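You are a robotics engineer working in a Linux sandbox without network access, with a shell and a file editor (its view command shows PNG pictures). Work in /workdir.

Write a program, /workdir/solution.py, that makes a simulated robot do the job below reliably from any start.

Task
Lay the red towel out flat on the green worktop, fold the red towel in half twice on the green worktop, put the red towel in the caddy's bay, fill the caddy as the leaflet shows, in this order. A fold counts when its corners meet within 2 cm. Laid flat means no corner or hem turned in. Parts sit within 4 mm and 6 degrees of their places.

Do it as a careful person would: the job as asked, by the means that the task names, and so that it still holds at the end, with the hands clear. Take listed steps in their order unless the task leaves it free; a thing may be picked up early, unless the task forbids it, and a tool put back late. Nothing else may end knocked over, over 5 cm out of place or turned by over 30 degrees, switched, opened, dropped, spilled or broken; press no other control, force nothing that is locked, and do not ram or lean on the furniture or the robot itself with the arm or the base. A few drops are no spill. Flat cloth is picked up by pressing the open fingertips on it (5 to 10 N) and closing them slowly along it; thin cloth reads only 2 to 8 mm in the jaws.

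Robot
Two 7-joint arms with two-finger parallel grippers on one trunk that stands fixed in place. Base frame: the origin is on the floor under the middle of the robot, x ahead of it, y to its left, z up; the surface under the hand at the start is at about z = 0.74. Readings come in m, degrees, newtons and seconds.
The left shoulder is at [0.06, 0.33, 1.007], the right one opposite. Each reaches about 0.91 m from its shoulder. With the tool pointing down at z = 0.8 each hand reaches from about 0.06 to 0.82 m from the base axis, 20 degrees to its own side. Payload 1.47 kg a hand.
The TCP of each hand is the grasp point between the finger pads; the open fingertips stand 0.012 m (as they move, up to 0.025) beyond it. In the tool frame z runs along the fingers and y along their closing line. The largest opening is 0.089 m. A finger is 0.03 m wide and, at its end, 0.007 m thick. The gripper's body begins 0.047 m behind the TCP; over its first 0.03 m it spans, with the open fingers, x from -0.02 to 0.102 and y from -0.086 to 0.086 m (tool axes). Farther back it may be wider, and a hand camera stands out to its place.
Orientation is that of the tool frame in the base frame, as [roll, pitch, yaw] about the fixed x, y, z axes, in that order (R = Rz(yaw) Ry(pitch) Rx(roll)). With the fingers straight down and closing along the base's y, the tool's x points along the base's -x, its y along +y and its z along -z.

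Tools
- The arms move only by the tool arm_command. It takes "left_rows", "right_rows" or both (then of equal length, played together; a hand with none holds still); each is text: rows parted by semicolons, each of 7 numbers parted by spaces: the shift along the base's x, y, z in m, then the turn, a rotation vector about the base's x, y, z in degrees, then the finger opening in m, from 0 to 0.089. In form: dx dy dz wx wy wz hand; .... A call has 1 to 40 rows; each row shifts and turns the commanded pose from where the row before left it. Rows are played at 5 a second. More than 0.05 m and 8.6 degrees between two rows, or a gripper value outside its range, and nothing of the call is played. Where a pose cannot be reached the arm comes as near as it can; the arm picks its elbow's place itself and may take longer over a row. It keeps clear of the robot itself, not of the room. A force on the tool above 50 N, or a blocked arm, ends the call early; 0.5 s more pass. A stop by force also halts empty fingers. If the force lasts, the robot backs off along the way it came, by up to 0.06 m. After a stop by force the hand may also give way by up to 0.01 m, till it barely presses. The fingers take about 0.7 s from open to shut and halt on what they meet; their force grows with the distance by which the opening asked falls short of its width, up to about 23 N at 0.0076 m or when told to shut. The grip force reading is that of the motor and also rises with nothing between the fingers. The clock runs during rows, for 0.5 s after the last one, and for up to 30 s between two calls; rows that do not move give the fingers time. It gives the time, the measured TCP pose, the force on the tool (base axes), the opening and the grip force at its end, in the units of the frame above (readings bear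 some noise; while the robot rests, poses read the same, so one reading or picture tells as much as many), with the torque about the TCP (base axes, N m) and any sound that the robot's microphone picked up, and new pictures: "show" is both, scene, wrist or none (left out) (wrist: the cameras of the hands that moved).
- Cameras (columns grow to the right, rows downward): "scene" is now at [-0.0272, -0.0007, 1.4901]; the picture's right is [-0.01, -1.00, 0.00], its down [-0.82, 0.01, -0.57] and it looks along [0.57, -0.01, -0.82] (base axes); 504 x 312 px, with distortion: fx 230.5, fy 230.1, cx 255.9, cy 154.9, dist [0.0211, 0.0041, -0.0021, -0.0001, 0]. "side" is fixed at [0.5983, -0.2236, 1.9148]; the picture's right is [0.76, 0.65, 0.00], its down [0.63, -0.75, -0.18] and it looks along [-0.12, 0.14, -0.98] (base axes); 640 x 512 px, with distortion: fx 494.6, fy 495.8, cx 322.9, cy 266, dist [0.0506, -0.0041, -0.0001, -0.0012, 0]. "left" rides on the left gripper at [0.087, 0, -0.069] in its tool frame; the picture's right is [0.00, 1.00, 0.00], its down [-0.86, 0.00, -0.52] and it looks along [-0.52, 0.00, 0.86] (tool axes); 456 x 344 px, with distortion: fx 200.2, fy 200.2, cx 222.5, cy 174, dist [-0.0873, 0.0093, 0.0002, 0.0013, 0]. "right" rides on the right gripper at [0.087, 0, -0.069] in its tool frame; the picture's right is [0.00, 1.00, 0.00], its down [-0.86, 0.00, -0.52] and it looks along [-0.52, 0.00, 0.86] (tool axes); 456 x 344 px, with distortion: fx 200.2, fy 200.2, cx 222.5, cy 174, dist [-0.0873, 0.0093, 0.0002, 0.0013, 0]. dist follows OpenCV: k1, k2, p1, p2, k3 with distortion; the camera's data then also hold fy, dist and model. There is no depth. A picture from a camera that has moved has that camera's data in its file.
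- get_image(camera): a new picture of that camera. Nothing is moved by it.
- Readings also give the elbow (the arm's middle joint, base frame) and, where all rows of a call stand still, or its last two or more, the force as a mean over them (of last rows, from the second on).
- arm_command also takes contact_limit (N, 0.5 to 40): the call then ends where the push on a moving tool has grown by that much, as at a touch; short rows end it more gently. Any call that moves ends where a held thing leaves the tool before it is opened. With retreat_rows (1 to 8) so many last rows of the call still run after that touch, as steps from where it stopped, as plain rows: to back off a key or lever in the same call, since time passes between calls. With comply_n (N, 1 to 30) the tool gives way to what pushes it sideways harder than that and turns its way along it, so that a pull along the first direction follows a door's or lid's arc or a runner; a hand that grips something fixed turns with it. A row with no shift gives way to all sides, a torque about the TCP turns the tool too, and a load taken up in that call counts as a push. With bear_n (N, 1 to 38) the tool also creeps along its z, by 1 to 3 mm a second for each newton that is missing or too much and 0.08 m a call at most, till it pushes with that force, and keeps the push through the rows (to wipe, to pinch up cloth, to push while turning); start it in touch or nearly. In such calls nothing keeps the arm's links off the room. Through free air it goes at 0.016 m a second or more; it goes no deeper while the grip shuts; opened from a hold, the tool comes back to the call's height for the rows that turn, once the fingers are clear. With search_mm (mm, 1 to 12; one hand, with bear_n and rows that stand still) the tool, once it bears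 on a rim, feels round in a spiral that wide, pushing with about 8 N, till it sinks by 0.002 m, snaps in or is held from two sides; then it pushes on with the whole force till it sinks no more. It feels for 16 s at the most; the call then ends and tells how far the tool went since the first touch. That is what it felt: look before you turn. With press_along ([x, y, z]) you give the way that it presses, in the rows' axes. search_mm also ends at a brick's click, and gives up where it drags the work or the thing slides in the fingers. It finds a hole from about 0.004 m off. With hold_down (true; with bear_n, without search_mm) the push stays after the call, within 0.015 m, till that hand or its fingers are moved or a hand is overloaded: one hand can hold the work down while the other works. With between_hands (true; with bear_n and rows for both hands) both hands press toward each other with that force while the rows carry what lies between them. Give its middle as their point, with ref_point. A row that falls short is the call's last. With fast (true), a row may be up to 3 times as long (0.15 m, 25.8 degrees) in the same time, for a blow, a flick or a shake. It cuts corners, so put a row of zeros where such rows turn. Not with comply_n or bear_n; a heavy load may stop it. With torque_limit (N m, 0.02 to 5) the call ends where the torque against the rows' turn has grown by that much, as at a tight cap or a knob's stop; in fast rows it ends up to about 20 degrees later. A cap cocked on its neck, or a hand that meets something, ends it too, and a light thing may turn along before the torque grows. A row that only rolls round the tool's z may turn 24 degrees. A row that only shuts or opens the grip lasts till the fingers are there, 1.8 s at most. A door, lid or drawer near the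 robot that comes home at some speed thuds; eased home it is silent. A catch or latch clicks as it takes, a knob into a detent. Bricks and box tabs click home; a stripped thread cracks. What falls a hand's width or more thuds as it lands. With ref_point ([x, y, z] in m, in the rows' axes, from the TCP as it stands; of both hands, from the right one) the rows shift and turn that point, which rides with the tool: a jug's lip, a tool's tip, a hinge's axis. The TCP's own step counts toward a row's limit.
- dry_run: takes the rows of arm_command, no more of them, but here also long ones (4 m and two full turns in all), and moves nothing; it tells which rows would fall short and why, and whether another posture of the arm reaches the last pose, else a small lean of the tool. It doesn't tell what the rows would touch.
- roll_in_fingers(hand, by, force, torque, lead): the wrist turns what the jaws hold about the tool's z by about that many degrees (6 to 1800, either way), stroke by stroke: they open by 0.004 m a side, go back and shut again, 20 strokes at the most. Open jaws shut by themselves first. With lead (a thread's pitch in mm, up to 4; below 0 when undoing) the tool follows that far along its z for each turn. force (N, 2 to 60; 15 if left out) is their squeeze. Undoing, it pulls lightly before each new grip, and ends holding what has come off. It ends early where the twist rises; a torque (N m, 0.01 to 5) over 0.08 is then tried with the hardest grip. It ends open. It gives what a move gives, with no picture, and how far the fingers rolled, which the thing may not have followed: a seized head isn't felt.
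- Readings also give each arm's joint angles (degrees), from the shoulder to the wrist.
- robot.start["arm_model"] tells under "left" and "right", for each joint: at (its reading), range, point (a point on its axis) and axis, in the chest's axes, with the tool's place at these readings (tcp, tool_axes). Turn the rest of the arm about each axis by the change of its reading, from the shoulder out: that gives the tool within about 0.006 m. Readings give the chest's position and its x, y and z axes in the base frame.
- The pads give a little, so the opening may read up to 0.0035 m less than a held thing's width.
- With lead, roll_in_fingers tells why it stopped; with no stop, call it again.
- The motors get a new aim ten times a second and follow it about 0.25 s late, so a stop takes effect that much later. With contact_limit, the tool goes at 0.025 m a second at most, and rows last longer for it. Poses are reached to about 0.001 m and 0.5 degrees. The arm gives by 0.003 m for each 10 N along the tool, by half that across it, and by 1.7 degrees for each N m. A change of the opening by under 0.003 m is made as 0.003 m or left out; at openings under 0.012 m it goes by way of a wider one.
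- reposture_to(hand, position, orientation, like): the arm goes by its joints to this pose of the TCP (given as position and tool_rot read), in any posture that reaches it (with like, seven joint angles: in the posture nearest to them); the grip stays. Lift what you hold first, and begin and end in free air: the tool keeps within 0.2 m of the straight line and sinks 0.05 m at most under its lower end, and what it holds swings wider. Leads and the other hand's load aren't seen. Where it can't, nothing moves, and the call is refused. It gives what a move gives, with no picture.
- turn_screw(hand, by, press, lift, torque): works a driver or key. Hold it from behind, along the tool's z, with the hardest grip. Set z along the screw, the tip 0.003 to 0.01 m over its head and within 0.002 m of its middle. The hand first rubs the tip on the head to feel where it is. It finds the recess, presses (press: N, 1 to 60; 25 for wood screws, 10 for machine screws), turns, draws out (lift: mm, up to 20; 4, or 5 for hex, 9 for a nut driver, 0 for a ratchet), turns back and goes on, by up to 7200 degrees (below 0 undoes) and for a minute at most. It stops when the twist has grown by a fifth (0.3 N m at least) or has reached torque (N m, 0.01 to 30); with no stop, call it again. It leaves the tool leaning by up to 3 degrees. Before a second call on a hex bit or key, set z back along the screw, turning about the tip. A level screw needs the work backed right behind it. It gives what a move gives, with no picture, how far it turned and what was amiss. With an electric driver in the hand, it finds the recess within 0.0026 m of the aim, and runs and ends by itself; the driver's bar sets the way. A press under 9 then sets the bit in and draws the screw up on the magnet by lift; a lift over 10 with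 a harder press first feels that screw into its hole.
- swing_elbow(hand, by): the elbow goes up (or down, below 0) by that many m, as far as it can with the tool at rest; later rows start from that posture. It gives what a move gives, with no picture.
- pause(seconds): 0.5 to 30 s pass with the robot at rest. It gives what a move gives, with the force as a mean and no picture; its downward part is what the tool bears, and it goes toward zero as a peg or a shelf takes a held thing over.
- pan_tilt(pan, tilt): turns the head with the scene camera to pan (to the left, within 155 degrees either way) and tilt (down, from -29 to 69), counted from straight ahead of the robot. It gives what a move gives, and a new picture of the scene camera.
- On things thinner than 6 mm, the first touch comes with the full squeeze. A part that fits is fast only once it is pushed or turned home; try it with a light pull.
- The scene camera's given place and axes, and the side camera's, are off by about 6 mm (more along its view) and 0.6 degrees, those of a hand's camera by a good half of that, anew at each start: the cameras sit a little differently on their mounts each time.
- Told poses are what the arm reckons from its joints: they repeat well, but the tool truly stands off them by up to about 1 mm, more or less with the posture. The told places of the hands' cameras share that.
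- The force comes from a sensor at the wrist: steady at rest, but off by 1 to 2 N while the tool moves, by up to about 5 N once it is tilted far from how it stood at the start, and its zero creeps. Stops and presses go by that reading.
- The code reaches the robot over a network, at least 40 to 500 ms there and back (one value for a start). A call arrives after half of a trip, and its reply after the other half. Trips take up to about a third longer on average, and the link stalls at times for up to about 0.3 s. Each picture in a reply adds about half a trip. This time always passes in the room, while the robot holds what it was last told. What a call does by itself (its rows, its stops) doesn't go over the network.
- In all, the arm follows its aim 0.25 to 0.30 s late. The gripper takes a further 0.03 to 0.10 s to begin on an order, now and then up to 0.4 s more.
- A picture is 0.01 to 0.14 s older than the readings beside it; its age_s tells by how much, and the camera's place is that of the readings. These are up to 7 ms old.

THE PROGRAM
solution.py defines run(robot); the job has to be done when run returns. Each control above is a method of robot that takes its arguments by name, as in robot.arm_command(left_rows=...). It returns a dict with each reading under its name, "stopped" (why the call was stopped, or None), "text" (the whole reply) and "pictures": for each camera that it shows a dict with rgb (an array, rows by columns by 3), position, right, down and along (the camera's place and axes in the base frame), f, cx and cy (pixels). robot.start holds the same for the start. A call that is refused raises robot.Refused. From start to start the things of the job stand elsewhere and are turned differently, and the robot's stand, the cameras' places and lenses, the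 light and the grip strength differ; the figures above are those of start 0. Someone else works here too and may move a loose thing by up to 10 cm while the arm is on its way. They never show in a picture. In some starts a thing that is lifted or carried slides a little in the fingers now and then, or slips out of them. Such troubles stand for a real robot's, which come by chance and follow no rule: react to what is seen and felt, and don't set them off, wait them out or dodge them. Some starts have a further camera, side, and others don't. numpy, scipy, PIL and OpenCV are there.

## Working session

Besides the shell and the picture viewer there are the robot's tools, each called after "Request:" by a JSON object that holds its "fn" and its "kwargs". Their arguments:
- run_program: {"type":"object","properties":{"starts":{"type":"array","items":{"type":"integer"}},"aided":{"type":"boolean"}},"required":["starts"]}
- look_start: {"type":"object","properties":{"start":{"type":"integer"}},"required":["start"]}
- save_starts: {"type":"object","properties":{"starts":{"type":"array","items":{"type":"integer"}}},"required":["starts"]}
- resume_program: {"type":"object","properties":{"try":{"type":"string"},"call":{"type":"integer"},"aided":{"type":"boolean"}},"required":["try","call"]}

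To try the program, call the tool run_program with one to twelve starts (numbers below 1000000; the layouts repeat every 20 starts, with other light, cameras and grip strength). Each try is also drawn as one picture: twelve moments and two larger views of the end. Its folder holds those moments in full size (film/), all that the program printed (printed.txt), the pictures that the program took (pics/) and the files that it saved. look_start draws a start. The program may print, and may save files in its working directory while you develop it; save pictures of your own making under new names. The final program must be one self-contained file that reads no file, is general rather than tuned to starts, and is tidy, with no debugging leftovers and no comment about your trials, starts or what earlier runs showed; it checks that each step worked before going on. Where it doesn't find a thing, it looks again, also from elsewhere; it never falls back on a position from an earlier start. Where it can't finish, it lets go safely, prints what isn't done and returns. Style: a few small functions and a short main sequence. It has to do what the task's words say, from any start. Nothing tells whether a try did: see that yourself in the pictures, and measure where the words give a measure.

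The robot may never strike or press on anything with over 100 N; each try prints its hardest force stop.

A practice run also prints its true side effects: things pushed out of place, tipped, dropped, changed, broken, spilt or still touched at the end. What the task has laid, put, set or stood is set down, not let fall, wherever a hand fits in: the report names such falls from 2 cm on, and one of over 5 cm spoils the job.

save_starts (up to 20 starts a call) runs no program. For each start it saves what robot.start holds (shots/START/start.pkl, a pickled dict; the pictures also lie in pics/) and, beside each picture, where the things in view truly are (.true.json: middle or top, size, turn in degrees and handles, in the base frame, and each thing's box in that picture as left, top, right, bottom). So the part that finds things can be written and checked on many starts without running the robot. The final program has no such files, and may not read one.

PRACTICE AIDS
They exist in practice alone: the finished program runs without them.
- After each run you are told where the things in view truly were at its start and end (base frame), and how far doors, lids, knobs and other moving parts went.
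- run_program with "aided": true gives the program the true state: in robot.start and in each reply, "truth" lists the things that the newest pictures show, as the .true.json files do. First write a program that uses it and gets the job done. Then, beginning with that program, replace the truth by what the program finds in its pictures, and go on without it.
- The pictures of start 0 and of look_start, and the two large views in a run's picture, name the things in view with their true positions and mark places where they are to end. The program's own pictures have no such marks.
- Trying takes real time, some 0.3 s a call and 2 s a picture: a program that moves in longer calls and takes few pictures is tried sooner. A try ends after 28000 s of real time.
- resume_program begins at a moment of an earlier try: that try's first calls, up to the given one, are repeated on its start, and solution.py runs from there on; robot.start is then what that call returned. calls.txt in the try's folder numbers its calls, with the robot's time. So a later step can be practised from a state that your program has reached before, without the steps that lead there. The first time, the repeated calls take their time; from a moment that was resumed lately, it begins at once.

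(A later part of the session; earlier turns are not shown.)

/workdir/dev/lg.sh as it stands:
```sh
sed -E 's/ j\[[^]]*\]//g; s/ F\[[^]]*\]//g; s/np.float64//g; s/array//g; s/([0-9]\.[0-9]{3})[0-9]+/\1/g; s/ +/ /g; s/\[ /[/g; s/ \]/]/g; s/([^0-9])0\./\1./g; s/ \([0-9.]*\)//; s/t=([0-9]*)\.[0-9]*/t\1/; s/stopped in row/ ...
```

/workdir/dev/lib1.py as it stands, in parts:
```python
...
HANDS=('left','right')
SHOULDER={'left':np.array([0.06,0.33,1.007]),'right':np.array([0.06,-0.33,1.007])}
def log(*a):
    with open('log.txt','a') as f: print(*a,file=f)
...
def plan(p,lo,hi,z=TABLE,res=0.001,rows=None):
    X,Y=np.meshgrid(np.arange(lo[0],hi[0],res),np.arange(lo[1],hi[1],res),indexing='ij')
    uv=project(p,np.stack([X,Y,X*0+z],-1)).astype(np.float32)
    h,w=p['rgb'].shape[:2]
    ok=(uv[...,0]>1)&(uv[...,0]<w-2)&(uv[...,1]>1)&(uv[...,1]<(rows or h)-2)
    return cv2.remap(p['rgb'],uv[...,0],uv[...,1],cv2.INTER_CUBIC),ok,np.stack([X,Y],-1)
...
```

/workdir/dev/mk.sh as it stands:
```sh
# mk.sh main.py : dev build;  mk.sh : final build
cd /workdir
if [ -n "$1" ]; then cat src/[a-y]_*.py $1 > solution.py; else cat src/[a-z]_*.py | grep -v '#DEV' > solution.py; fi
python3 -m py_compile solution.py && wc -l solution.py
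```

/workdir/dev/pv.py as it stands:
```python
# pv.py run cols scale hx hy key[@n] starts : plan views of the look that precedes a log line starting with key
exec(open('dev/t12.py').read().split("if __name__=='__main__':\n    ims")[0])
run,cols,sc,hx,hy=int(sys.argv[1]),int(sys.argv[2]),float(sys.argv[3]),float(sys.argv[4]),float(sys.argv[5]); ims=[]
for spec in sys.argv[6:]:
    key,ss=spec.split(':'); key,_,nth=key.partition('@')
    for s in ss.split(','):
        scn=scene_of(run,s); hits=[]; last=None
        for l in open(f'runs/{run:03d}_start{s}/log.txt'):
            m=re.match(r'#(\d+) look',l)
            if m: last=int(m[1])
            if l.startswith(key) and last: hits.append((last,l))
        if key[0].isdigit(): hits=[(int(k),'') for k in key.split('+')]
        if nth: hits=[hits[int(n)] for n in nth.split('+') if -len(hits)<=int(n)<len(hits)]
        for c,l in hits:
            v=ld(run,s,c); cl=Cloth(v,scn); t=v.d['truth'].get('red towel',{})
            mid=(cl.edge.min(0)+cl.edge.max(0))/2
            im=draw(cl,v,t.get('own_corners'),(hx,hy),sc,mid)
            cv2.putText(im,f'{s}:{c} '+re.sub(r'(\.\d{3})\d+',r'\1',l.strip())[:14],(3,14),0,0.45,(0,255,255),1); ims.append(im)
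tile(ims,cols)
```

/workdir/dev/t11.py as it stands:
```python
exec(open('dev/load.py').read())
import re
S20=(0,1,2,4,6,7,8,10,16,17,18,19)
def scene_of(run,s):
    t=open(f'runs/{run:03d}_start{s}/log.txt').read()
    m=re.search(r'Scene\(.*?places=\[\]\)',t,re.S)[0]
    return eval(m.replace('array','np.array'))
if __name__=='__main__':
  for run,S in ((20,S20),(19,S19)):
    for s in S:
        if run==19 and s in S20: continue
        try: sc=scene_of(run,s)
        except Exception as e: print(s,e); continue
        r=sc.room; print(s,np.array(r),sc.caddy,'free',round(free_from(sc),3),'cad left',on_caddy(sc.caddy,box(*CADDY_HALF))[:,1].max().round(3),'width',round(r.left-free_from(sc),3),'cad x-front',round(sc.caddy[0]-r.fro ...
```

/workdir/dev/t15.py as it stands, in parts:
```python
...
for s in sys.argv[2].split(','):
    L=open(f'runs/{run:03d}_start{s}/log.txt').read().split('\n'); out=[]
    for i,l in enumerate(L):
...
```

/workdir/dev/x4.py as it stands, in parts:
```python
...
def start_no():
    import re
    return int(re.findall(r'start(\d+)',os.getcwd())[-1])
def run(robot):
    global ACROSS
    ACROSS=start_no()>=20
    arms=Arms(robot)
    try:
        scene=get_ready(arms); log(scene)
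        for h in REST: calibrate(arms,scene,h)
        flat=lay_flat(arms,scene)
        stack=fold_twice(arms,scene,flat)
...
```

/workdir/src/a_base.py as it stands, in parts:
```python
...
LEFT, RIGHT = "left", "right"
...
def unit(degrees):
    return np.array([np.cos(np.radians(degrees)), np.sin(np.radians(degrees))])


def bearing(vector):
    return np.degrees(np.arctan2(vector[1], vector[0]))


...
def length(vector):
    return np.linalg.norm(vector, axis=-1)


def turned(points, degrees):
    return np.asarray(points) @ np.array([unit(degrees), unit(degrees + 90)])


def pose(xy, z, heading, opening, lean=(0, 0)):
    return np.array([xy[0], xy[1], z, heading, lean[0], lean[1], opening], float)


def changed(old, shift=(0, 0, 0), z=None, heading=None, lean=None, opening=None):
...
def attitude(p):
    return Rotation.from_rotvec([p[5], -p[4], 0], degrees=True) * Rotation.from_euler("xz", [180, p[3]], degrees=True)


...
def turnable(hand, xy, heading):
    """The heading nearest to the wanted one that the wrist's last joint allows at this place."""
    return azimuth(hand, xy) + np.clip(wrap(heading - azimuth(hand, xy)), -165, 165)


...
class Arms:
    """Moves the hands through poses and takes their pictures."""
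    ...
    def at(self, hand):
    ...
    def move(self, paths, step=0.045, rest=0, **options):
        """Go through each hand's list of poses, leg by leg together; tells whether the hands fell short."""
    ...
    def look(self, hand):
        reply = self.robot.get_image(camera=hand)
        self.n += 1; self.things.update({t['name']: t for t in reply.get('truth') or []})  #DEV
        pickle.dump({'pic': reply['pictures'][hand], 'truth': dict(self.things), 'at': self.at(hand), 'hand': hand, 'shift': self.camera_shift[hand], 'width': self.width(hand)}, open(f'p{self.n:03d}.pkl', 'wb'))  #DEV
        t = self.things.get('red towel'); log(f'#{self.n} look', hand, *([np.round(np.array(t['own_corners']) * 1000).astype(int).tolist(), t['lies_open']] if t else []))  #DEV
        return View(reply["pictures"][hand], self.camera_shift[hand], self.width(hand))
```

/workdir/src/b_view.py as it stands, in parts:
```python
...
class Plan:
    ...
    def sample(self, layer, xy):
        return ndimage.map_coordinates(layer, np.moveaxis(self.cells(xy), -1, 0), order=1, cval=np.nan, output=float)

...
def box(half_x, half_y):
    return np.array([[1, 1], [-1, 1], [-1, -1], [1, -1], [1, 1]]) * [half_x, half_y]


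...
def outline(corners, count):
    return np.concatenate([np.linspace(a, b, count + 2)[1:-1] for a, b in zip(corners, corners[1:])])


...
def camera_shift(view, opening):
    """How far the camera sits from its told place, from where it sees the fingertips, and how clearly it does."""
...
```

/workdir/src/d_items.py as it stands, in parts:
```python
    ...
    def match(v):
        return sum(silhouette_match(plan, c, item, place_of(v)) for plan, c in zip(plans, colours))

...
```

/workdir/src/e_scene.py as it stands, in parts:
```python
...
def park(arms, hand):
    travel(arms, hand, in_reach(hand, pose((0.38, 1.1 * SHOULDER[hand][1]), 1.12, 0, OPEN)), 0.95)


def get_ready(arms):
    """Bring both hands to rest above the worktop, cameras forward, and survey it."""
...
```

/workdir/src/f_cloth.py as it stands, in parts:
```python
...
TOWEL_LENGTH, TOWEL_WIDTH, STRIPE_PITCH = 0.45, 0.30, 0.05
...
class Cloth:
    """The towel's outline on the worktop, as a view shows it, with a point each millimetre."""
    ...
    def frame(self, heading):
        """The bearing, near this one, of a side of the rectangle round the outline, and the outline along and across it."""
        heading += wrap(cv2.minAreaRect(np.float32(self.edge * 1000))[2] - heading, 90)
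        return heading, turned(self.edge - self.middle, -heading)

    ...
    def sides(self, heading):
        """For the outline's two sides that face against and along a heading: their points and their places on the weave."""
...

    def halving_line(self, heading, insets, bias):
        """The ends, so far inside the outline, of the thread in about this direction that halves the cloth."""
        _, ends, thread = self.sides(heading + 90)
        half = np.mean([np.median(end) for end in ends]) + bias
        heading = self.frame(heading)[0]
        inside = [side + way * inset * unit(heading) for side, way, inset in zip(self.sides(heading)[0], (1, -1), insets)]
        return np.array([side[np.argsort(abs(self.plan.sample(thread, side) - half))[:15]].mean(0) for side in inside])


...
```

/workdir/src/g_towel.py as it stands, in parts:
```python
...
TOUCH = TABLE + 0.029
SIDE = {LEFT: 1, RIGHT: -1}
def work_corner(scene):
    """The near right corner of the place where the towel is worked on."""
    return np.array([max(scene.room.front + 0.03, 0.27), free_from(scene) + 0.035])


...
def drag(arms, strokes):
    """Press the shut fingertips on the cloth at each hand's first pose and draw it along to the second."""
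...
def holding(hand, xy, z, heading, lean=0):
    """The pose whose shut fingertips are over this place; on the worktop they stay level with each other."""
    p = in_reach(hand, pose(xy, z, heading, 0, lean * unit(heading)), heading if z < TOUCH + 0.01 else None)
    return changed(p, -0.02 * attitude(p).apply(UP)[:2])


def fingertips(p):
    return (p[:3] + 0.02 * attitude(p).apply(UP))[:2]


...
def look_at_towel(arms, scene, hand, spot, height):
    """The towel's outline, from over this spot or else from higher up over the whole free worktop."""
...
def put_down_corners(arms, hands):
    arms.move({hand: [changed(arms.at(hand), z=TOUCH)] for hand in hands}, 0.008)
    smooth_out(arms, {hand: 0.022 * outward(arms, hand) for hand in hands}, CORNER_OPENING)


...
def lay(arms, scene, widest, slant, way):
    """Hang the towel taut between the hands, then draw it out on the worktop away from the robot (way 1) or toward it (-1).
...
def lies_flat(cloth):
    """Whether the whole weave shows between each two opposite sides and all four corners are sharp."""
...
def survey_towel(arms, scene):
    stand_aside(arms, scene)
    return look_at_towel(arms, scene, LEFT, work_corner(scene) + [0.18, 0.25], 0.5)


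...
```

View /workdir/view/a.png

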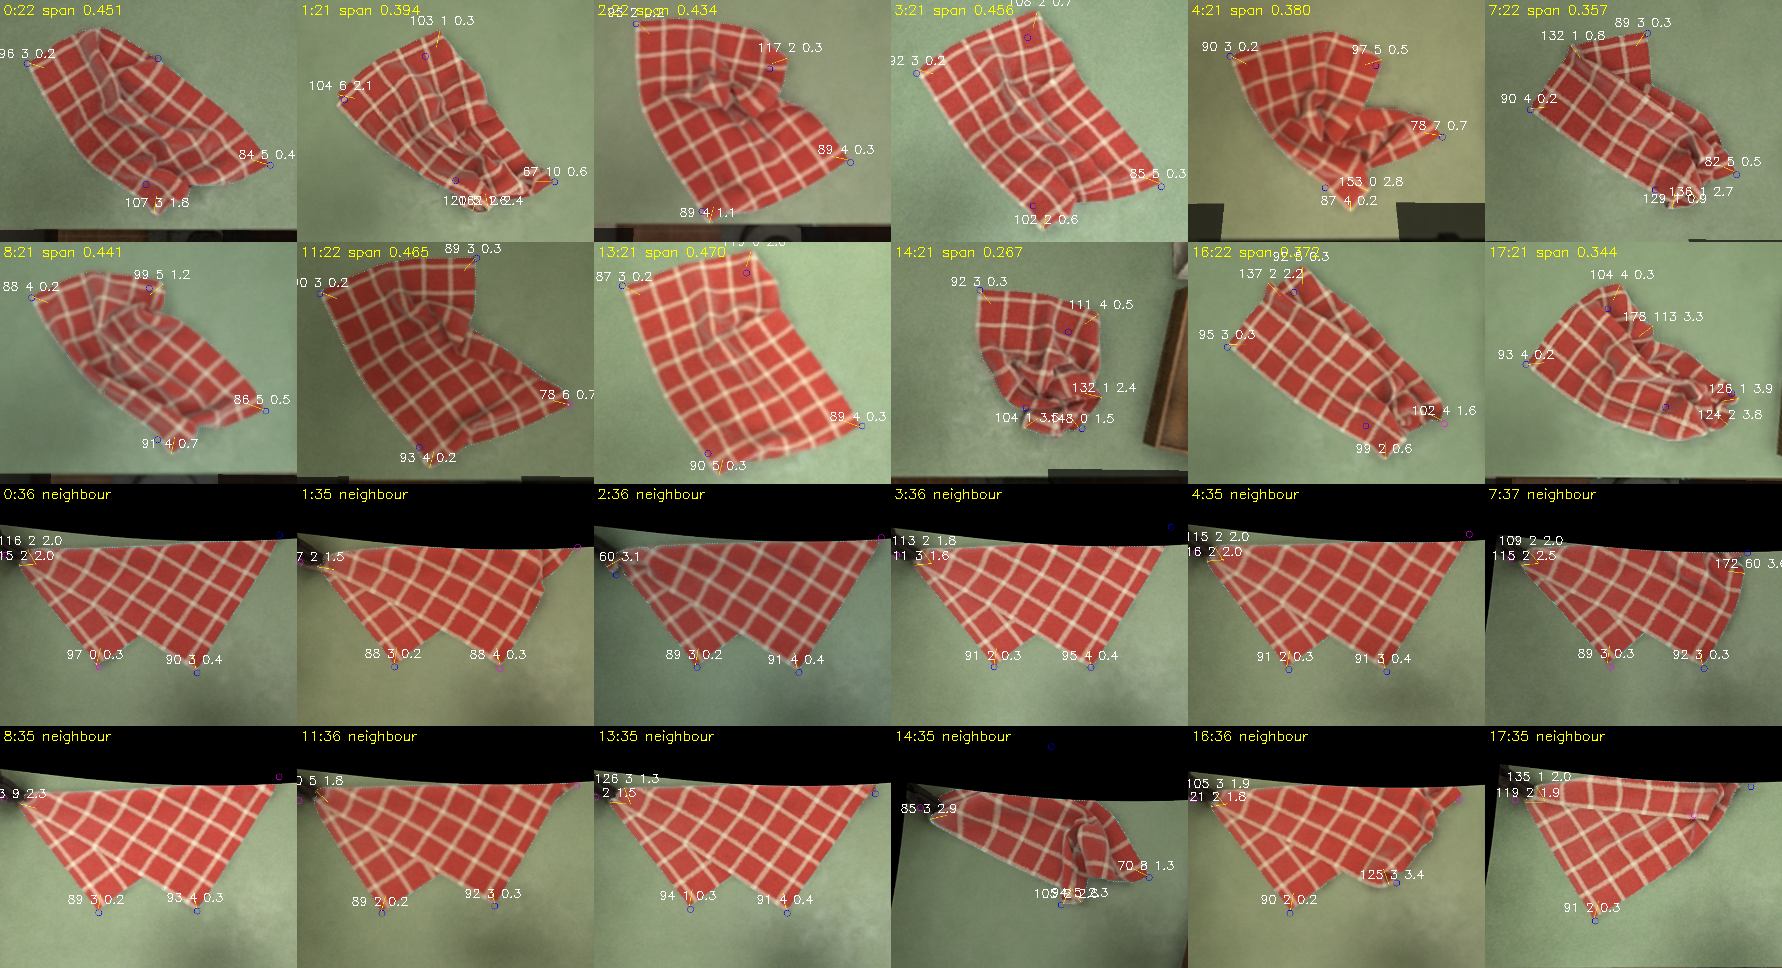

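```bash
cd /workdir
cat > dev/mkr.sh <<'E'
# mkr.sh run main.py : build with the scenes of an earlier run, for resume_program
python3 - "$1" > /tmp/head.py <<'P'
import sys,glob,re
print('SAVED={')
for d in sorted(glob.glob(f'runs/{int(sys.argv[1]):03d}_start*')):
    t=open(d+'/log.txt').read(); m=re.search(r'Scene\(.*?places=\[\]\)',t,re.S)
    if not m: continue
    sh={h:[float(x)/1000 for x in v.split()] for h,v in re.findall(r'shift (\w+) \[(.*?)\]',t)}
    print(d.split('start')[1],':(',' '.join(m[0].replace('array','np.array').split()),',',sh,'),')
print('''}
import re
TRY,START=map(int,re.findall(r'(\\d+)_start(\\d+)',os.getcwd())[0])
def resume(robot):
    arms=Arms(robot); scene,sh=SAVED[START]; log(scene)
    for h in sh: arms.camera_shift[h]=np.array(sh[h]); log('shift',h,np.array(sh[h])*1000)
    return arms,scene
def HANG(arms):
    r=arms.robot.get_image(camera='scene'); arms.n+=1
    cv2.imwrite(f'h{arms.n:03d}.png',r['pictures']['scene']['rgb'][...,::-1])''')
P
cat /tmp/head.py "$2" > /tmp/main.py; sh dev/mk.sh /tmp/main.py
E
grep -n "start_no" -A4 dev/lib1.py | head; for s in 13 11 7 3 4 2; do echo == $s; grep -A3 "^lay -1" runs/025_start$s/log.txt | cut -c1-60; done; sed -n 40,46p runs/025_start13/calls.txt | cut -c1-100; ls runs/025_start13 | head -20; ls runs | tail -3
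```

```text
120:def start_no():
121-    import os,re
122-    return int(re.findall(r'start(\d+)',os.getcwd())[-1])
123-def settle(b,h,xyz):
124-    R=attitude([0,0,0,0,20,0]); az=bearing(np.array(xyz)-SHOULDER[h])*(-1 if h=='left' else 1)
== 13
lay -1 0.3477654855657605
#43 t=129.2 (4.4) L [0.447 0.368 0.774] [135   0   0] F[0.4,
#44 t=130.1 (0.9) L [0.447 0.368 0.769] [135   0   0] F[-0.3
#45 t=132.6 (2.5) L [0.431 0.383 0.764] [135   0   0] F[0.0,
== 11
lay -1 0.35195925087242774
#44 t=111.7 (5.1) L [0.301 0.407 0.773] [135   0   0] F[0.0,
#45 t=112.6 (0.9) L [0.301 0.407 0.769] [135   0   0] F[-0.1
#46 t=115.1 (2.5) L [0.284 0.423 0.765] [135   0   0] F[0.1,
== 7
lay -1 0.3462046501505617
#45 t=115.3 (4.2) L [0.299 0.435 0.773] [135   0   0] F[0.2,
#46 t=116.2 (0.9) L [0.3   0.435 0.77 ] [135   0   0] F[-0.2
#47 t=118.7 (2.5) L [0.284 0.451 0.767] [135   0   0] F[0.3,
== 3
lay -1 0.34808381101233504
#44 t=130.6 (4.8) L [0.346 0.364 0.774] [135   0   0] F[0.1,
#45 t=131.7 (1.1) L [0.347 0.364 0.769] [135   0   0] F[0.1,
#46 t=134.4 (2.7) L [0.331 0.381 0.764] [135   0   0] F[0.3,
== 4
lay -1 0.34878286997897173
#43 t=118.2 (4.7) L [0.3   0.402 0.773] [135   0   0] F[0.3,
#44 t=119.2 (1.0) L [0.301 0.402 0.769] [135   0   0] F[0.2,
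#45 t=121.8 (2.6) L [0.285 0.418 0.765] [135   0   0] F[0.7,
== 2
lay -1 0.3619882303364325
#44 t=117.5 (4.3) L [0.4   0.396 0.775] [135   0   0] F[0.6,
#45 t=118.5 (1.0) L [0.4   0.396 0.77 ] [135   0   0] F[0.7,
#46 t=121.0 (2.5) L [0.384 0.412 0.766] [135   0   0] F[0.8,
40 121.7 s arm_command
41 124.8 s arm_command
42 125.0 s get_image
43 129.2 s arm_command
44 130.1 s arm_command
45 132.6 s arm_command
46 134.1 s arm_command
calls.txt
film
film.png
h029.png
h042.png
log.txt
p004.pkl
p005.pkl
p007.pkl
p010.pkl
p014.pkl
p021.pkl
p035.pkl
p050.pkl
pics
printed.txt
solution.py
025_start4
025_start7
025_start8
```

```bash
cd /workdir && cat > dev/r1.py <<'E'
def slide(arms,scene,cloth,hand,shift):
    way=bearing(shift); side=cloth.sides(way)[0][1]; xy=side.mean(0)-0.025*unit(way)
    h=turnable(hand,xy,90)
    drag(arms,{hand:(holding(hand,xy,TOUCH,h),holding(hand,xy+shift,TOUCH,h))})
def run(robot):
    arms,scene=resume(robot)
    try:
        span=length(fingertips(arms.at(LEFT))-fingertips(arms.at(RIGHT)))
        lay(arms,scene,span,45,-1); put_down_corners(arms,SIDE)
        c=survey_towel(arms,scene)
        if lies_flat(c): return
        slide(arms,scene,c,LEFT,np.array([0,0.12]))
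        c=look_at_towel(arms, scene, LEFT, work_corner(scene) + [0.18, 0.33], 0.5); lies_flat(c)
        park(arms,LEFT)
        slide(arms,scene,c,RIGHT,np.array([0,-0.12]))
        lies_flat(survey_towel(arms,scene))
    except Failed as e: print(e); log('FAILED',e)
E
sh dev/mkr.sh 25 dev/r1.py
```

```text
1226 solution.py
```

Request:
{"fn": "resume_program", "kwargs": {"try": "025_start13", "call": 43, "aided": true}}

```text
start 13: the program ran to its end; ended at 131 s after 1 calls; force stops 0; side effects: cd towel is still touched; picture: runs/026_start13/film.png
truly, at the start (base frame, m): red towel middle [0.636, 0.329, 0.757], its own corners [[0.572, 0.376, 0.741], [0.568, 0.236, 0.741], [0.712, 0.212, 0.741], [0.807, 0.415, 0.741]], 35% lying open; green worktop top [0.66, -0.05, 0.74], turned 90.0 degrees; caddy's bay top [0.568, -0.23, 0.746], turned -97.0 degrees; barbecue caddy middle [0.564, -0.264, 0.757], turned -97.0 degrees; ketchup bottle middle [0.502, -0.673, 0.818], turned -18.0 degrees; mustard bottle middle [0.444, -0.602, 0.818], turned -175.0 degrees; salt pot middle [0.656, -0.513, 0.781], turned -95.0 degrees; pepper pot middle [0.431, -0.472, 0.781], turned -17.0 degrees
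truly, at the end (base frame, m): red towel middle [0.547, 0.194, 0.756], its own corners [[0.425, -0.012, 0.824], [0.619, 0.043, 0.741], [0.68, 0.407, 0.741], [0.424, 0.393, 0.823]], 82% lying open; green worktop top [0.66, -0.05, 0.74], turned 90.0 degrees; caddy's bay top [0.568, -0.23, 0.746], turned -97.0 degrees; barbecue caddy middle [0.564, -0.264, 0.757], turned -97.0 degrees; ketchup bottle middle [0.502, -0.673, 0.818], turned -18.0 degrees; mustard bottle middle [0.444, -0.602, 0.818], turned -175.0 degrees; salt pot middle [0.656, -0.513, 0.781], turned -95.0 degrees; pepper pot middle [0.431, -0.472, 0.781], turned -17.0 degrees
the towel slipped
```

Request:
{"fn": "resume_program", "kwargs": {"try": "025_start7", "call": 45, "aided": true}}

```text
start 7: the program ran to its end; ended at 174 s after 27 calls; force stops 0; side effects: none; picture: runs/027_start7/film.png
truly, at the start (base frame, m): red towel middle [0.484, 0.405, 0.76], its own corners [[0.425, 0.471, 0.741], [0.392, 0.336, 0.752], [0.519, 0.285, 0.741], [0.594, 0.481, 0.741]], 29% lying open; green worktop top [0.46, 0.05, 0.74], turned 90.0 degrees; caddy's bay top [0.34, -0.209, 0.746], turned -91.0 degrees; barbecue caddy middle [0.339, -0.243, 0.757], turned -91.0 degrees; ketchup bottle middle [0.371, -0.457, 0.818], turned 166.0 degrees; mustard bottle middle [0.236, -0.434, 0.818], turned 91.0 degrees; salt pot middle [0.444, -0.472, 0.781], turned 55.0 degrees; pepper pot middle [0.329, -0.525, 0.781], turned 179.0 degrees; leaflet middle [0.608, -0.285, 0.873], turned -89.0 degrees
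truly, at the end (base frame, m): red towel middle [0.406, 0.261, 0.741], its own corners [[0.256, 0.045, 0.747], [0.546, 0.047, 0.757], [0.553, 0.479, 0.741], [0.258, 0.478, 0.741]], 100% lying open; green worktop top [0.46, 0.05, 0.74], turned 90.0 degrees; caddy's bay top [0.34, -0.209, 0.746], turned -91.0 degrees; barbecue caddy middle [0.339, -0.243, 0.757], turned -91.0 degrees; ketchup bottle middle [0.371, -0.457, 0.818], turned 166.0 degrees; mustard bottle middle [0.236, -0.434, 0.818], turned 91.0 degrees; salt pot middle [0.444, -0.472, 0.781], turned 55.0 degrees; pepper pot middle [0.329, -0.525, 0.781], turned 179.0 degrees; leaflet middle [0.608, -0.285, 0.873], turned -89.0 degrees
```

```bash
cd /workdir; ls -lt --time-style=full-iso runs | head -4
```

```text
total 500
drwxr-xr-x 4 agent agent 4096 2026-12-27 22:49:32.465001179 +0000 027_start7
drwxr-xr-x 3 agent agent 4096 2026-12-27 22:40:04.813026671 +0000 026_start13
drwxr-xr-x 4 agent agent 4096 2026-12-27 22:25:47.805065159 +0000 025_start7
```

```bash
cd /workdir; cat runs/026_start13/log.txt | tail -3 | cut -c1-420; sh dev/lg.sh runs/027_start7/log.txt | tail -32 | cut -c1-200; python3 dev/pv.py 27 3 1.1 0.2 0.27 flat:7
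```

```text
shift right [-0.15   2.164 -1.914]
#1 t=130.5 (1.3) L [0.447 0.367 0.83 ] [135   0   0] F[-0.2, 0.1, -0.2] w0.002 j[ 13  -2 -19 145  -1  37 130] R [0.447 0.02  0.83 ] [45  0  0] F[0.4, 0.5, -0.2] w0.0032 j[ 13  23  31 115 -16  46   8] 
FAILED the towel slipped
shift right [-4.225 2.802 5.267]
#1 t116 L [.299 .435 .83] [135 0 0] w.002 R [.3 .088 .83] [45 0 0] w.002 
#2 t117 L [.299 .435 .83] [135 0 0] w.002 R [.3 .089 .83] [45 0 0] w.002 
stretch .346 False
#3 t120 L [.651 .435 1.07] [135 0 0] w.002 R [.645 .086 1.07] [45 16 11] w.002 
lay -1 .346
#5 t124 L [.3 .435 .773] [135 0 0] w.002 R [.299 .089 .773] [45 0 0] w.002 
#6 t125 L [.299 .435 .769] [135 0 0] w.002 R [.299 .089 .769] [45 0 0] w.002 
#7 t128 L [.283 .452 .765] [135 0 0] w.050 R [.284 .074 .765] [45 0 0] w.049 
#8 t129 L [.283 .451 .825] [135 0 0] w.050 R [.283 .073 .825] [45 0 0] w.049 
#9 t131 R [.351 -.118 .87] [0 0 0] w.088 
#10 t136 L [.368 .34 1.145] [43 8 0] w.076 
#11 t138 L [.407 .288 1.145] [0 12 0] w.088 
#12 look left [[256,46,746],[489,94,741],[554,477,741],[259,480,741]] .97
flat [.046 .02] .907 [(88,),(90,(3.3)),(92,(3.0))]
#13 t145 L [.411 .453 .82] [90 0 0] w.0 
#14 t146 L [.411 .452 .769] [90 0 0] w.0 
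#15 t149 L [.413 .573 .766] [90 0 0] w.0 
#16 t150 L [.412 .573 .824] [90 0 0] w.0 
#17 t155 L [.407 .366 1.145] [0 12 0] w.088 
#18 look left [[257,160,747],[544,159,756],[555,592,741],[258,593,741]] 1.0
flat [.012 .007] .941 [(89,),(75,(5.1)),(87,(4.0)),(94,(2.3))]
#19 t158 L [.381 .363 1.12] [0 0 0] w.088 
#20 t162 R [.407 .183 .819] [90 0 0] w.0 
#21 t163 swing right [.192 .138 .18] [.159 .16 .194] None
#22 t164 R [.408 .184 .769] [90 0 0] w.0 
#23 t167 R [.408 .065 .766] [90 0 0] w.0 
#24 t169 R [.407 .062 .822] [90 0 0] w.0 
#25 t172 R [.35 -.118 .87] [0 0 0] w.088 
#26 t174 L [.407 .286 1.145] [0 12 0] w.088 
#27 look left [[256,45,747],[546,47,757],[553,479,741],[258,478,741]] 1.0
flat [.013 .007] .943 [(89,),(75,(4.6)),(89,(2.8)),(94,(2.2))]
```

View /workdir/view/a.png

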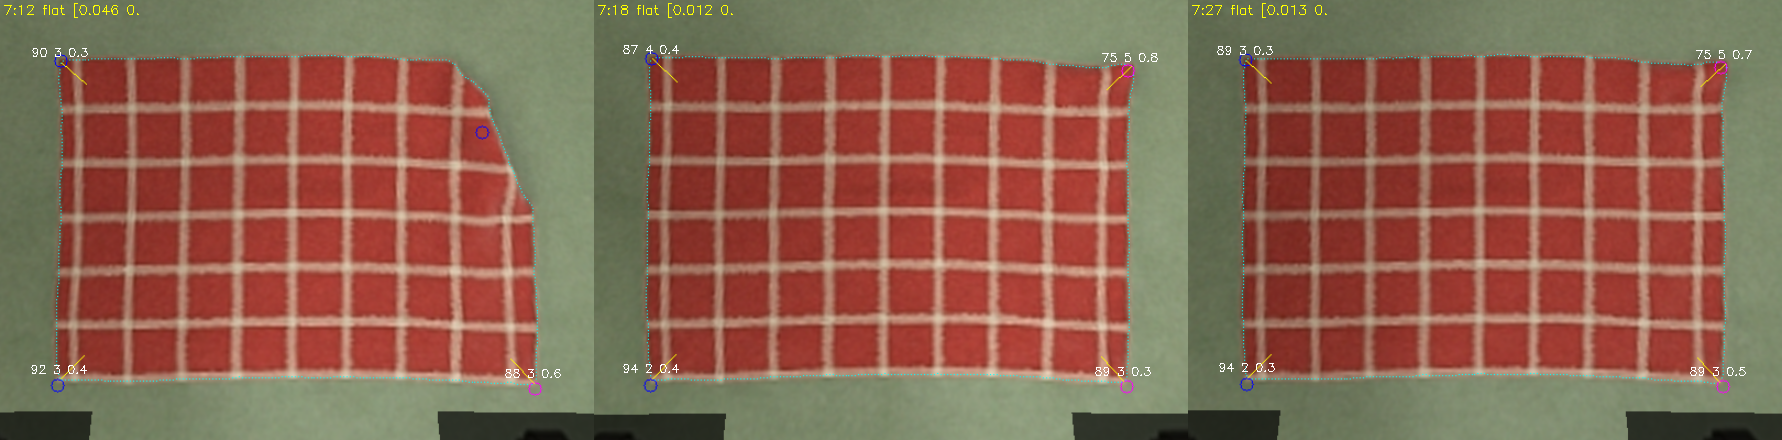

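```bash
cd /workdir
cat > dev/x7.py <<'E'
def dry(arms,paths):
    rows={}
    for hand,path in paths.items():
        path=np.vstack([arms.at(hand),path]); r=[]
        for a,b in zip(path,path[1:]):
            P=np.linspace(a,b,4)
            r+=[[*(q[:3]-p[:3]),*(attitude(q)*attitude(p).inv()).as_rotvec(degrees=True),q[6]] for p,q in zip(P,P[1:])]
        rows[hand+'_rows']=';'.join(' '.join(f'{v:.5f}' for v in x) for x in r)
    t=arms.robot.dry_run(**rows)['text']
    return t
def run(robot):
    import re
    arms=Arms(robot); scene=get_ready(arms)
    arms.move({LEFT:[pose((0.5,0.35),1.0,0,0.05)],RIGHT:[pose((0.38,-0.1),0.9,0,0.05)]})
    first=True
    for x,y in ((0.29,0.27),(0.34,0.27),(0.39,0.24),(0.44,0.2),(0.44,0.23)):
        for name,head,lean,rot in (('A',180,0,0),('B',0,20,0),('C',0,35,0),('D',180,-12,0),('E',180,0,12),('F',0,20,10)):
            out=[]
            for z in (0.77,0.83):
                mid=np.array([x+0.129,y]); d=0.129*unit(rot)
                L=holding(LEFT,mid+d,0.77,rot); L[2]=z; R=holding(RIGHT,mid-d,0.77,head+rot,lean); R[2]=z; L[6]=R[6]=0.05
                t=dry(arms,{LEFT:[L,L,L],RIGHT:[changed(R,(0,-0.3,0),heading=R[3]/2),changed(R,(0,-0.2,0)),R]})
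                if first: log(t); first=False
                out.append(' | '.join(l[:150] for l in t.split('\n') if 'short' in l))
            log(x,y,name,L[4:6].round(),R[4:6].round(),out)
E
sh dev/mk.sh dev/x7.py
```

```text
1211 solution.py
```

Request:
{"fn": "run_program", "kwargs": {"starts": [1]}}

```text
start 1: the program ran to its end; ended at 27 s after 66 calls; force stops 0; side effects: none; picture: runs/028_start1/film.png
truly, at the start (base frame, m): red towel middle [0.628, 0.329, 0.759], its own corners [[0.579, 0.387, 0.741], [0.555, 0.257, 0.746], [0.681, 0.203, 0.741], [0.742, 0.36, 0.741]], 29% lying open; green worktop top [0.66, -0.05, 0.74], turned 90.0 degrees; caddy's bay top [0.537, -0.288, 0.746], turned -91.0 degrees; barbecue caddy middle [0.537, -0.322, 0.757], turned -91.0 degrees; ketchup bottle middle [0.461, -0.665, 0.818], turned 3.0 degrees; mustard bottle middle [0.409, -0.532, 0.818], turned -59.0 degrees; salt pot middle [0.645, -0.568, 0.781], turned 0.0 degrees; pepper pot middle [0.558, -0.551, 0.781], turned 126.0 degrees
truly, at the end (base frame, m): red towel middle [0.628, 0.329, 0.759], its own corners [[0.579, 0.387, 0.741], [0.555, 0.257, 0.746], [0.681, 0.203, 0.741], [0.742, 0.36, 0.741]], 29% lying open; green worktop top [0.66, -0.05, 0.74], turned 90.0 degrees; caddy's bay top [0.537, -0.288, 0.746], turned -91.0 degrees; barbecue caddy middle [0.537, -0.322, 0.757], turned -91.0 degrees; ketchup bottle middle [0.461, -0.665, 0.818], turned 3.0 degrees; mustard bottle middle [0.409, -0.532, 0.818], turned -59.0 degrees; salt pot middle [0.645, -0.568, 0.781], turned 0.0 degrees; pepper pot middle [0.558, -0.551, 0.781], turned 126.0 degrees
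```

```bash
cd /workdir && d=$(ls -d runs/* | tail -1); echo $d; grep -v "^#" $d/log.txt | cut -c1-330
```

```text
runs/028_start1
caddy match 0.82209855
every row is in reach
0.29 0.27 A [0. 0.] [-0.  0.] ['', '']
0.29 0.27 B [0. 0.] [20.  0.] ['', '']
0.29 0.27 C [0. 0.] [35.  0.] ['right hand would fall short: row 9 (row 9: the arm would meet the other arm; short by 0.042 m and 0.0 degrees; no clear posture reaches the last pose ', 'right hand would fall short: row 8, 9 (row 8: the arm would meet the other arm; short by 0.015 m and 0.0 degrees; no clear posture reaches the l
0.29 0.27 D [0. 0.] [12. -0.] ['', '']
0.29 0.27 E [0. 0.] [-0. -0.] ['', '']
0.29 0.27 F [0. 0.] [20.  3.] ['', '']
0.34 0.27 A [0. 0.] [-0.  0.] ['', '']
0.34 0.27 B [0. 0.] [20.  0.] ['', '']
0.34 0.27 C [0. 0.] [35.  0.] ['', '']
0.34 0.27 D [0. 0.] [12. -0.] ['', '']
0.34 0.27 E [0. 0.] [-0. -0.] ['', '']
0.34 0.27 F [0. 0.] [20.  3.] ['', '']
0.39 0.24 A [0. 0.] [-0.  0.] ['', '']
0.39 0.24 B [0. 0.] [20.  0.] ['', '']
0.39 0.24 C [0. 0.] [35.  0.] ['', '']
0.39 0.24 D [0. 0.] [12. -0.] ['', '']
0.39 0.24 E [0. 0.] [-0. -0.] ['', '']
0.39 0.24 F [0. 0.] [20.  3.] ['', '']
0.44 0.2 A [0. 0.] [-0.  0.] ['', '']
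0.44 0.2 B [0. 0.] [20.  0.] ['', '']
0.44 0.2 C [0. 0.] [35.  0.] ['', '']
0.44 0.2 D [0. 0.] [12. -0.] ['', '']
0.44 0.2 E [0. 0.] [-0. -0.] ['', '']
0.44 0.2 F [0. 0.] [20.  3.] ['', '']
0.44 0.23 A [0. 0.] [-0.  0.] ['', '']
0.44 0.23 B [0. 0.] [20.  0.] ['', '']
0.44 0.23 C [0. 0.] [35.  0.] ['', '']
0.44 0.23 D [0. 0.] [12. -0.] ['', '']
0.44 0.23 E [0. 0.] [-0. -0.] ['', '']
0.44 0.23 F [0. 0.] [20.  3.] ['', '']
```

```bash
cd /workdir
python3 - <<'E'
p='src/f_cloth.py'; s=open(p).read()
s=s.replace('''    def halving_line(self''','''    def turned_in(self):
        """How much cloth is missing from the full rectangle of the weave: at its worst place, and across it."""
        (_, xs, across), (_, ys, along) = self.sides(0), self.sides(90)
        low = np.array([np.percentile(places[0], 25) for places in (xs, ys)])
        high = np.array([np.percentile(places[1], 75) for places in (xs, ys)])
        full = outline((low + high) / 2 + box(*(high - low) / 2), 100)
        shown = np.stack([self.plan.sample(thread, self.edge) for thread in (across, along)], -1)
        self.dbg = full, shown  #DEV
        return length(full[:, None] - shown).min(1).max(), np.max([TOWEL_WIDTH, TOWEL_LENGTH] - (high - low))

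    def halving_line(self''')
open(p,'w').write(s)
E
sh dev/mk.sh dev/x6.py; cat > dev/t19.py <<'E'
exec(open('dev/t12.py').read().split("if __name__=='__main__':\n    ims")[0])
import glob
for run in map(int,sys.argv[1:]):
  for d in sorted(glob.glob(f'runs/{run:03d}_start*')):
    s=int(d.split('start')[1]); scn=scene_of(run,s); last=None
    for l in open(d+'/log.txt'):
        m=re.match(r'#(\d+) look.* ([\d.]+)$',l)
        if m: last=int(m[1]); op=float(m[2])
        if l.startswith('flat') and op>0.9:
            v=ld(run,s,last); cl=Cloth(v,scn); C=np.array(v.d['truth']['red towel']['own_corners'])
            out=[]
            for c in C:
                w=cl.frame(0)[0]; sg=np.sign(turned(c[:2]-cl.middle,-w)); way=turned(sg/2**.5,w)
                out.append(((c[:2]@way)-(cl.edge@way).max())*1000)
            a,b=cl.turned_in(); full,shown=cl.dbg; k=length(full[:,None]-shown).min(1).argmax()
            print(run,s,last,op,f'worst {a*1000:.1f} at {(full[k]*100).round()} across {b*1000:.1f} area {cl.area/.135:.3f}','true-outline',np.round(out).astype(int),'z',np.round((C[:,2]-.74)*1000).astype(int))
E
python3 dev/t19.py 22 23 24 25 27
```

```text
1215 solution.py
22 32 72 0.92 worst 34.2 at [-15.  22.] across 9.2 area 0.873 true-outline [  4  -3   2 -29] z [6 8 1 1]
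22 5 79 0.95 worst 22.2 at [-14. -22.] across 10.0 area 0.908 true-outline [-11 -16   3   9] z [1 1 1 1]
22 5 93 0.91 worst 34.4 at [-15.  21.] across 10.5 area 0.875 true-outline [ -5 -27   2   7] z [ 1 11  1  1]
22 5 107 0.95 worst 40.3 at [ 15. -22.] across 9.9 area 0.916 true-outline [-11 -30   4   8] z [ 1 14  1  1]
24 18 50 0.97 worst 10.9 at [ 14. -22.] across 8.2 area 0.909 true-outline [  6 -10   2   3] z [10  1  1  1]
24 9 51 0.98 worst 4.8 at [-15. -22.] across 8.0 area 0.938 true-outline [ 8  4 -2  1] z [5 5 1 1]
24 9 63 0.91 worst 55.7 at [-15. -23.] across 10.3 area 0.858 true-outline [ 8  4 -2  2] z [5 2 1 1]
25 0 51 0.96 worst 4.9 at [-15. -21.] across 8.7 area 0.918 true-outline [2 4 3 5] z [9 1 1 1]
25 1 50 0.95 worst 9.7 at [  5. -22.] across 7.7 area 0.907 true-outline [ 3  2  3 -1] z [7 7 1 1]
25 11 51 0.98 worst 34.3 at [ 14. -22.] across 10.9 area 0.922 true-outline [  6 -36   0   3] z [5 1 1 3]
25 13 50 0.96 worst 43.4 at [ 15. -22.] across 11.8 area 0.906 true-outline [  4 -43   5   4] z [6 1 1 1]
25 16 51 0.94 worst 50.6 at [ 10. -23.] across 8.6 area 0.897 true-outline [ 7  2 -1  4] z [3 2 1 1]
25 2 51 0.95 worst 34.7 at [-15.  22.] across 10.1 area 0.905 true-outline [  7   1  -1 -18] z [7 3 1 1]
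25 3 51 0.98 worst 9.8 at [ 14. -22.] across 9.2 area 0.932 true-outline [  6 -13   0   9] z [6 1 1 1]
25 4 50 0.94 worst 39.0 at [ 15. -22.] across 11.1 area 0.900 true-outline [4 3 3 3] z [4 2 1 1]
25 7 52 0.93 worst 60.2 at [ 15. -23.] across 9.1 area 0.885 true-outline [  4 -32   1   5] z [7 1 1 1]
25 8 50 0.96 worst 5.5 at [-15. -22.] across 11.5 area 0.915 true-outline [4 4 2 1] z [7 2 1 8]
27 7 12 0.97 worst 55.0 at [ 15. -23.] across 8.5 area 0.907 true-outline [  4 -27   2   6] z [6 1 1 1]
27 7 18 1.0 worst 5.1 at [-15. -22.] across 8.7 area 0.941 true-outline [ 4 -5  2  6] z [ 7 16  1  1]
27 7 27 1.0 worst 5.7 at [-15. -22.] across 8.5 area 0.943 true-outline [ 4 -5  2  5] z [ 7 17  1  1]
```

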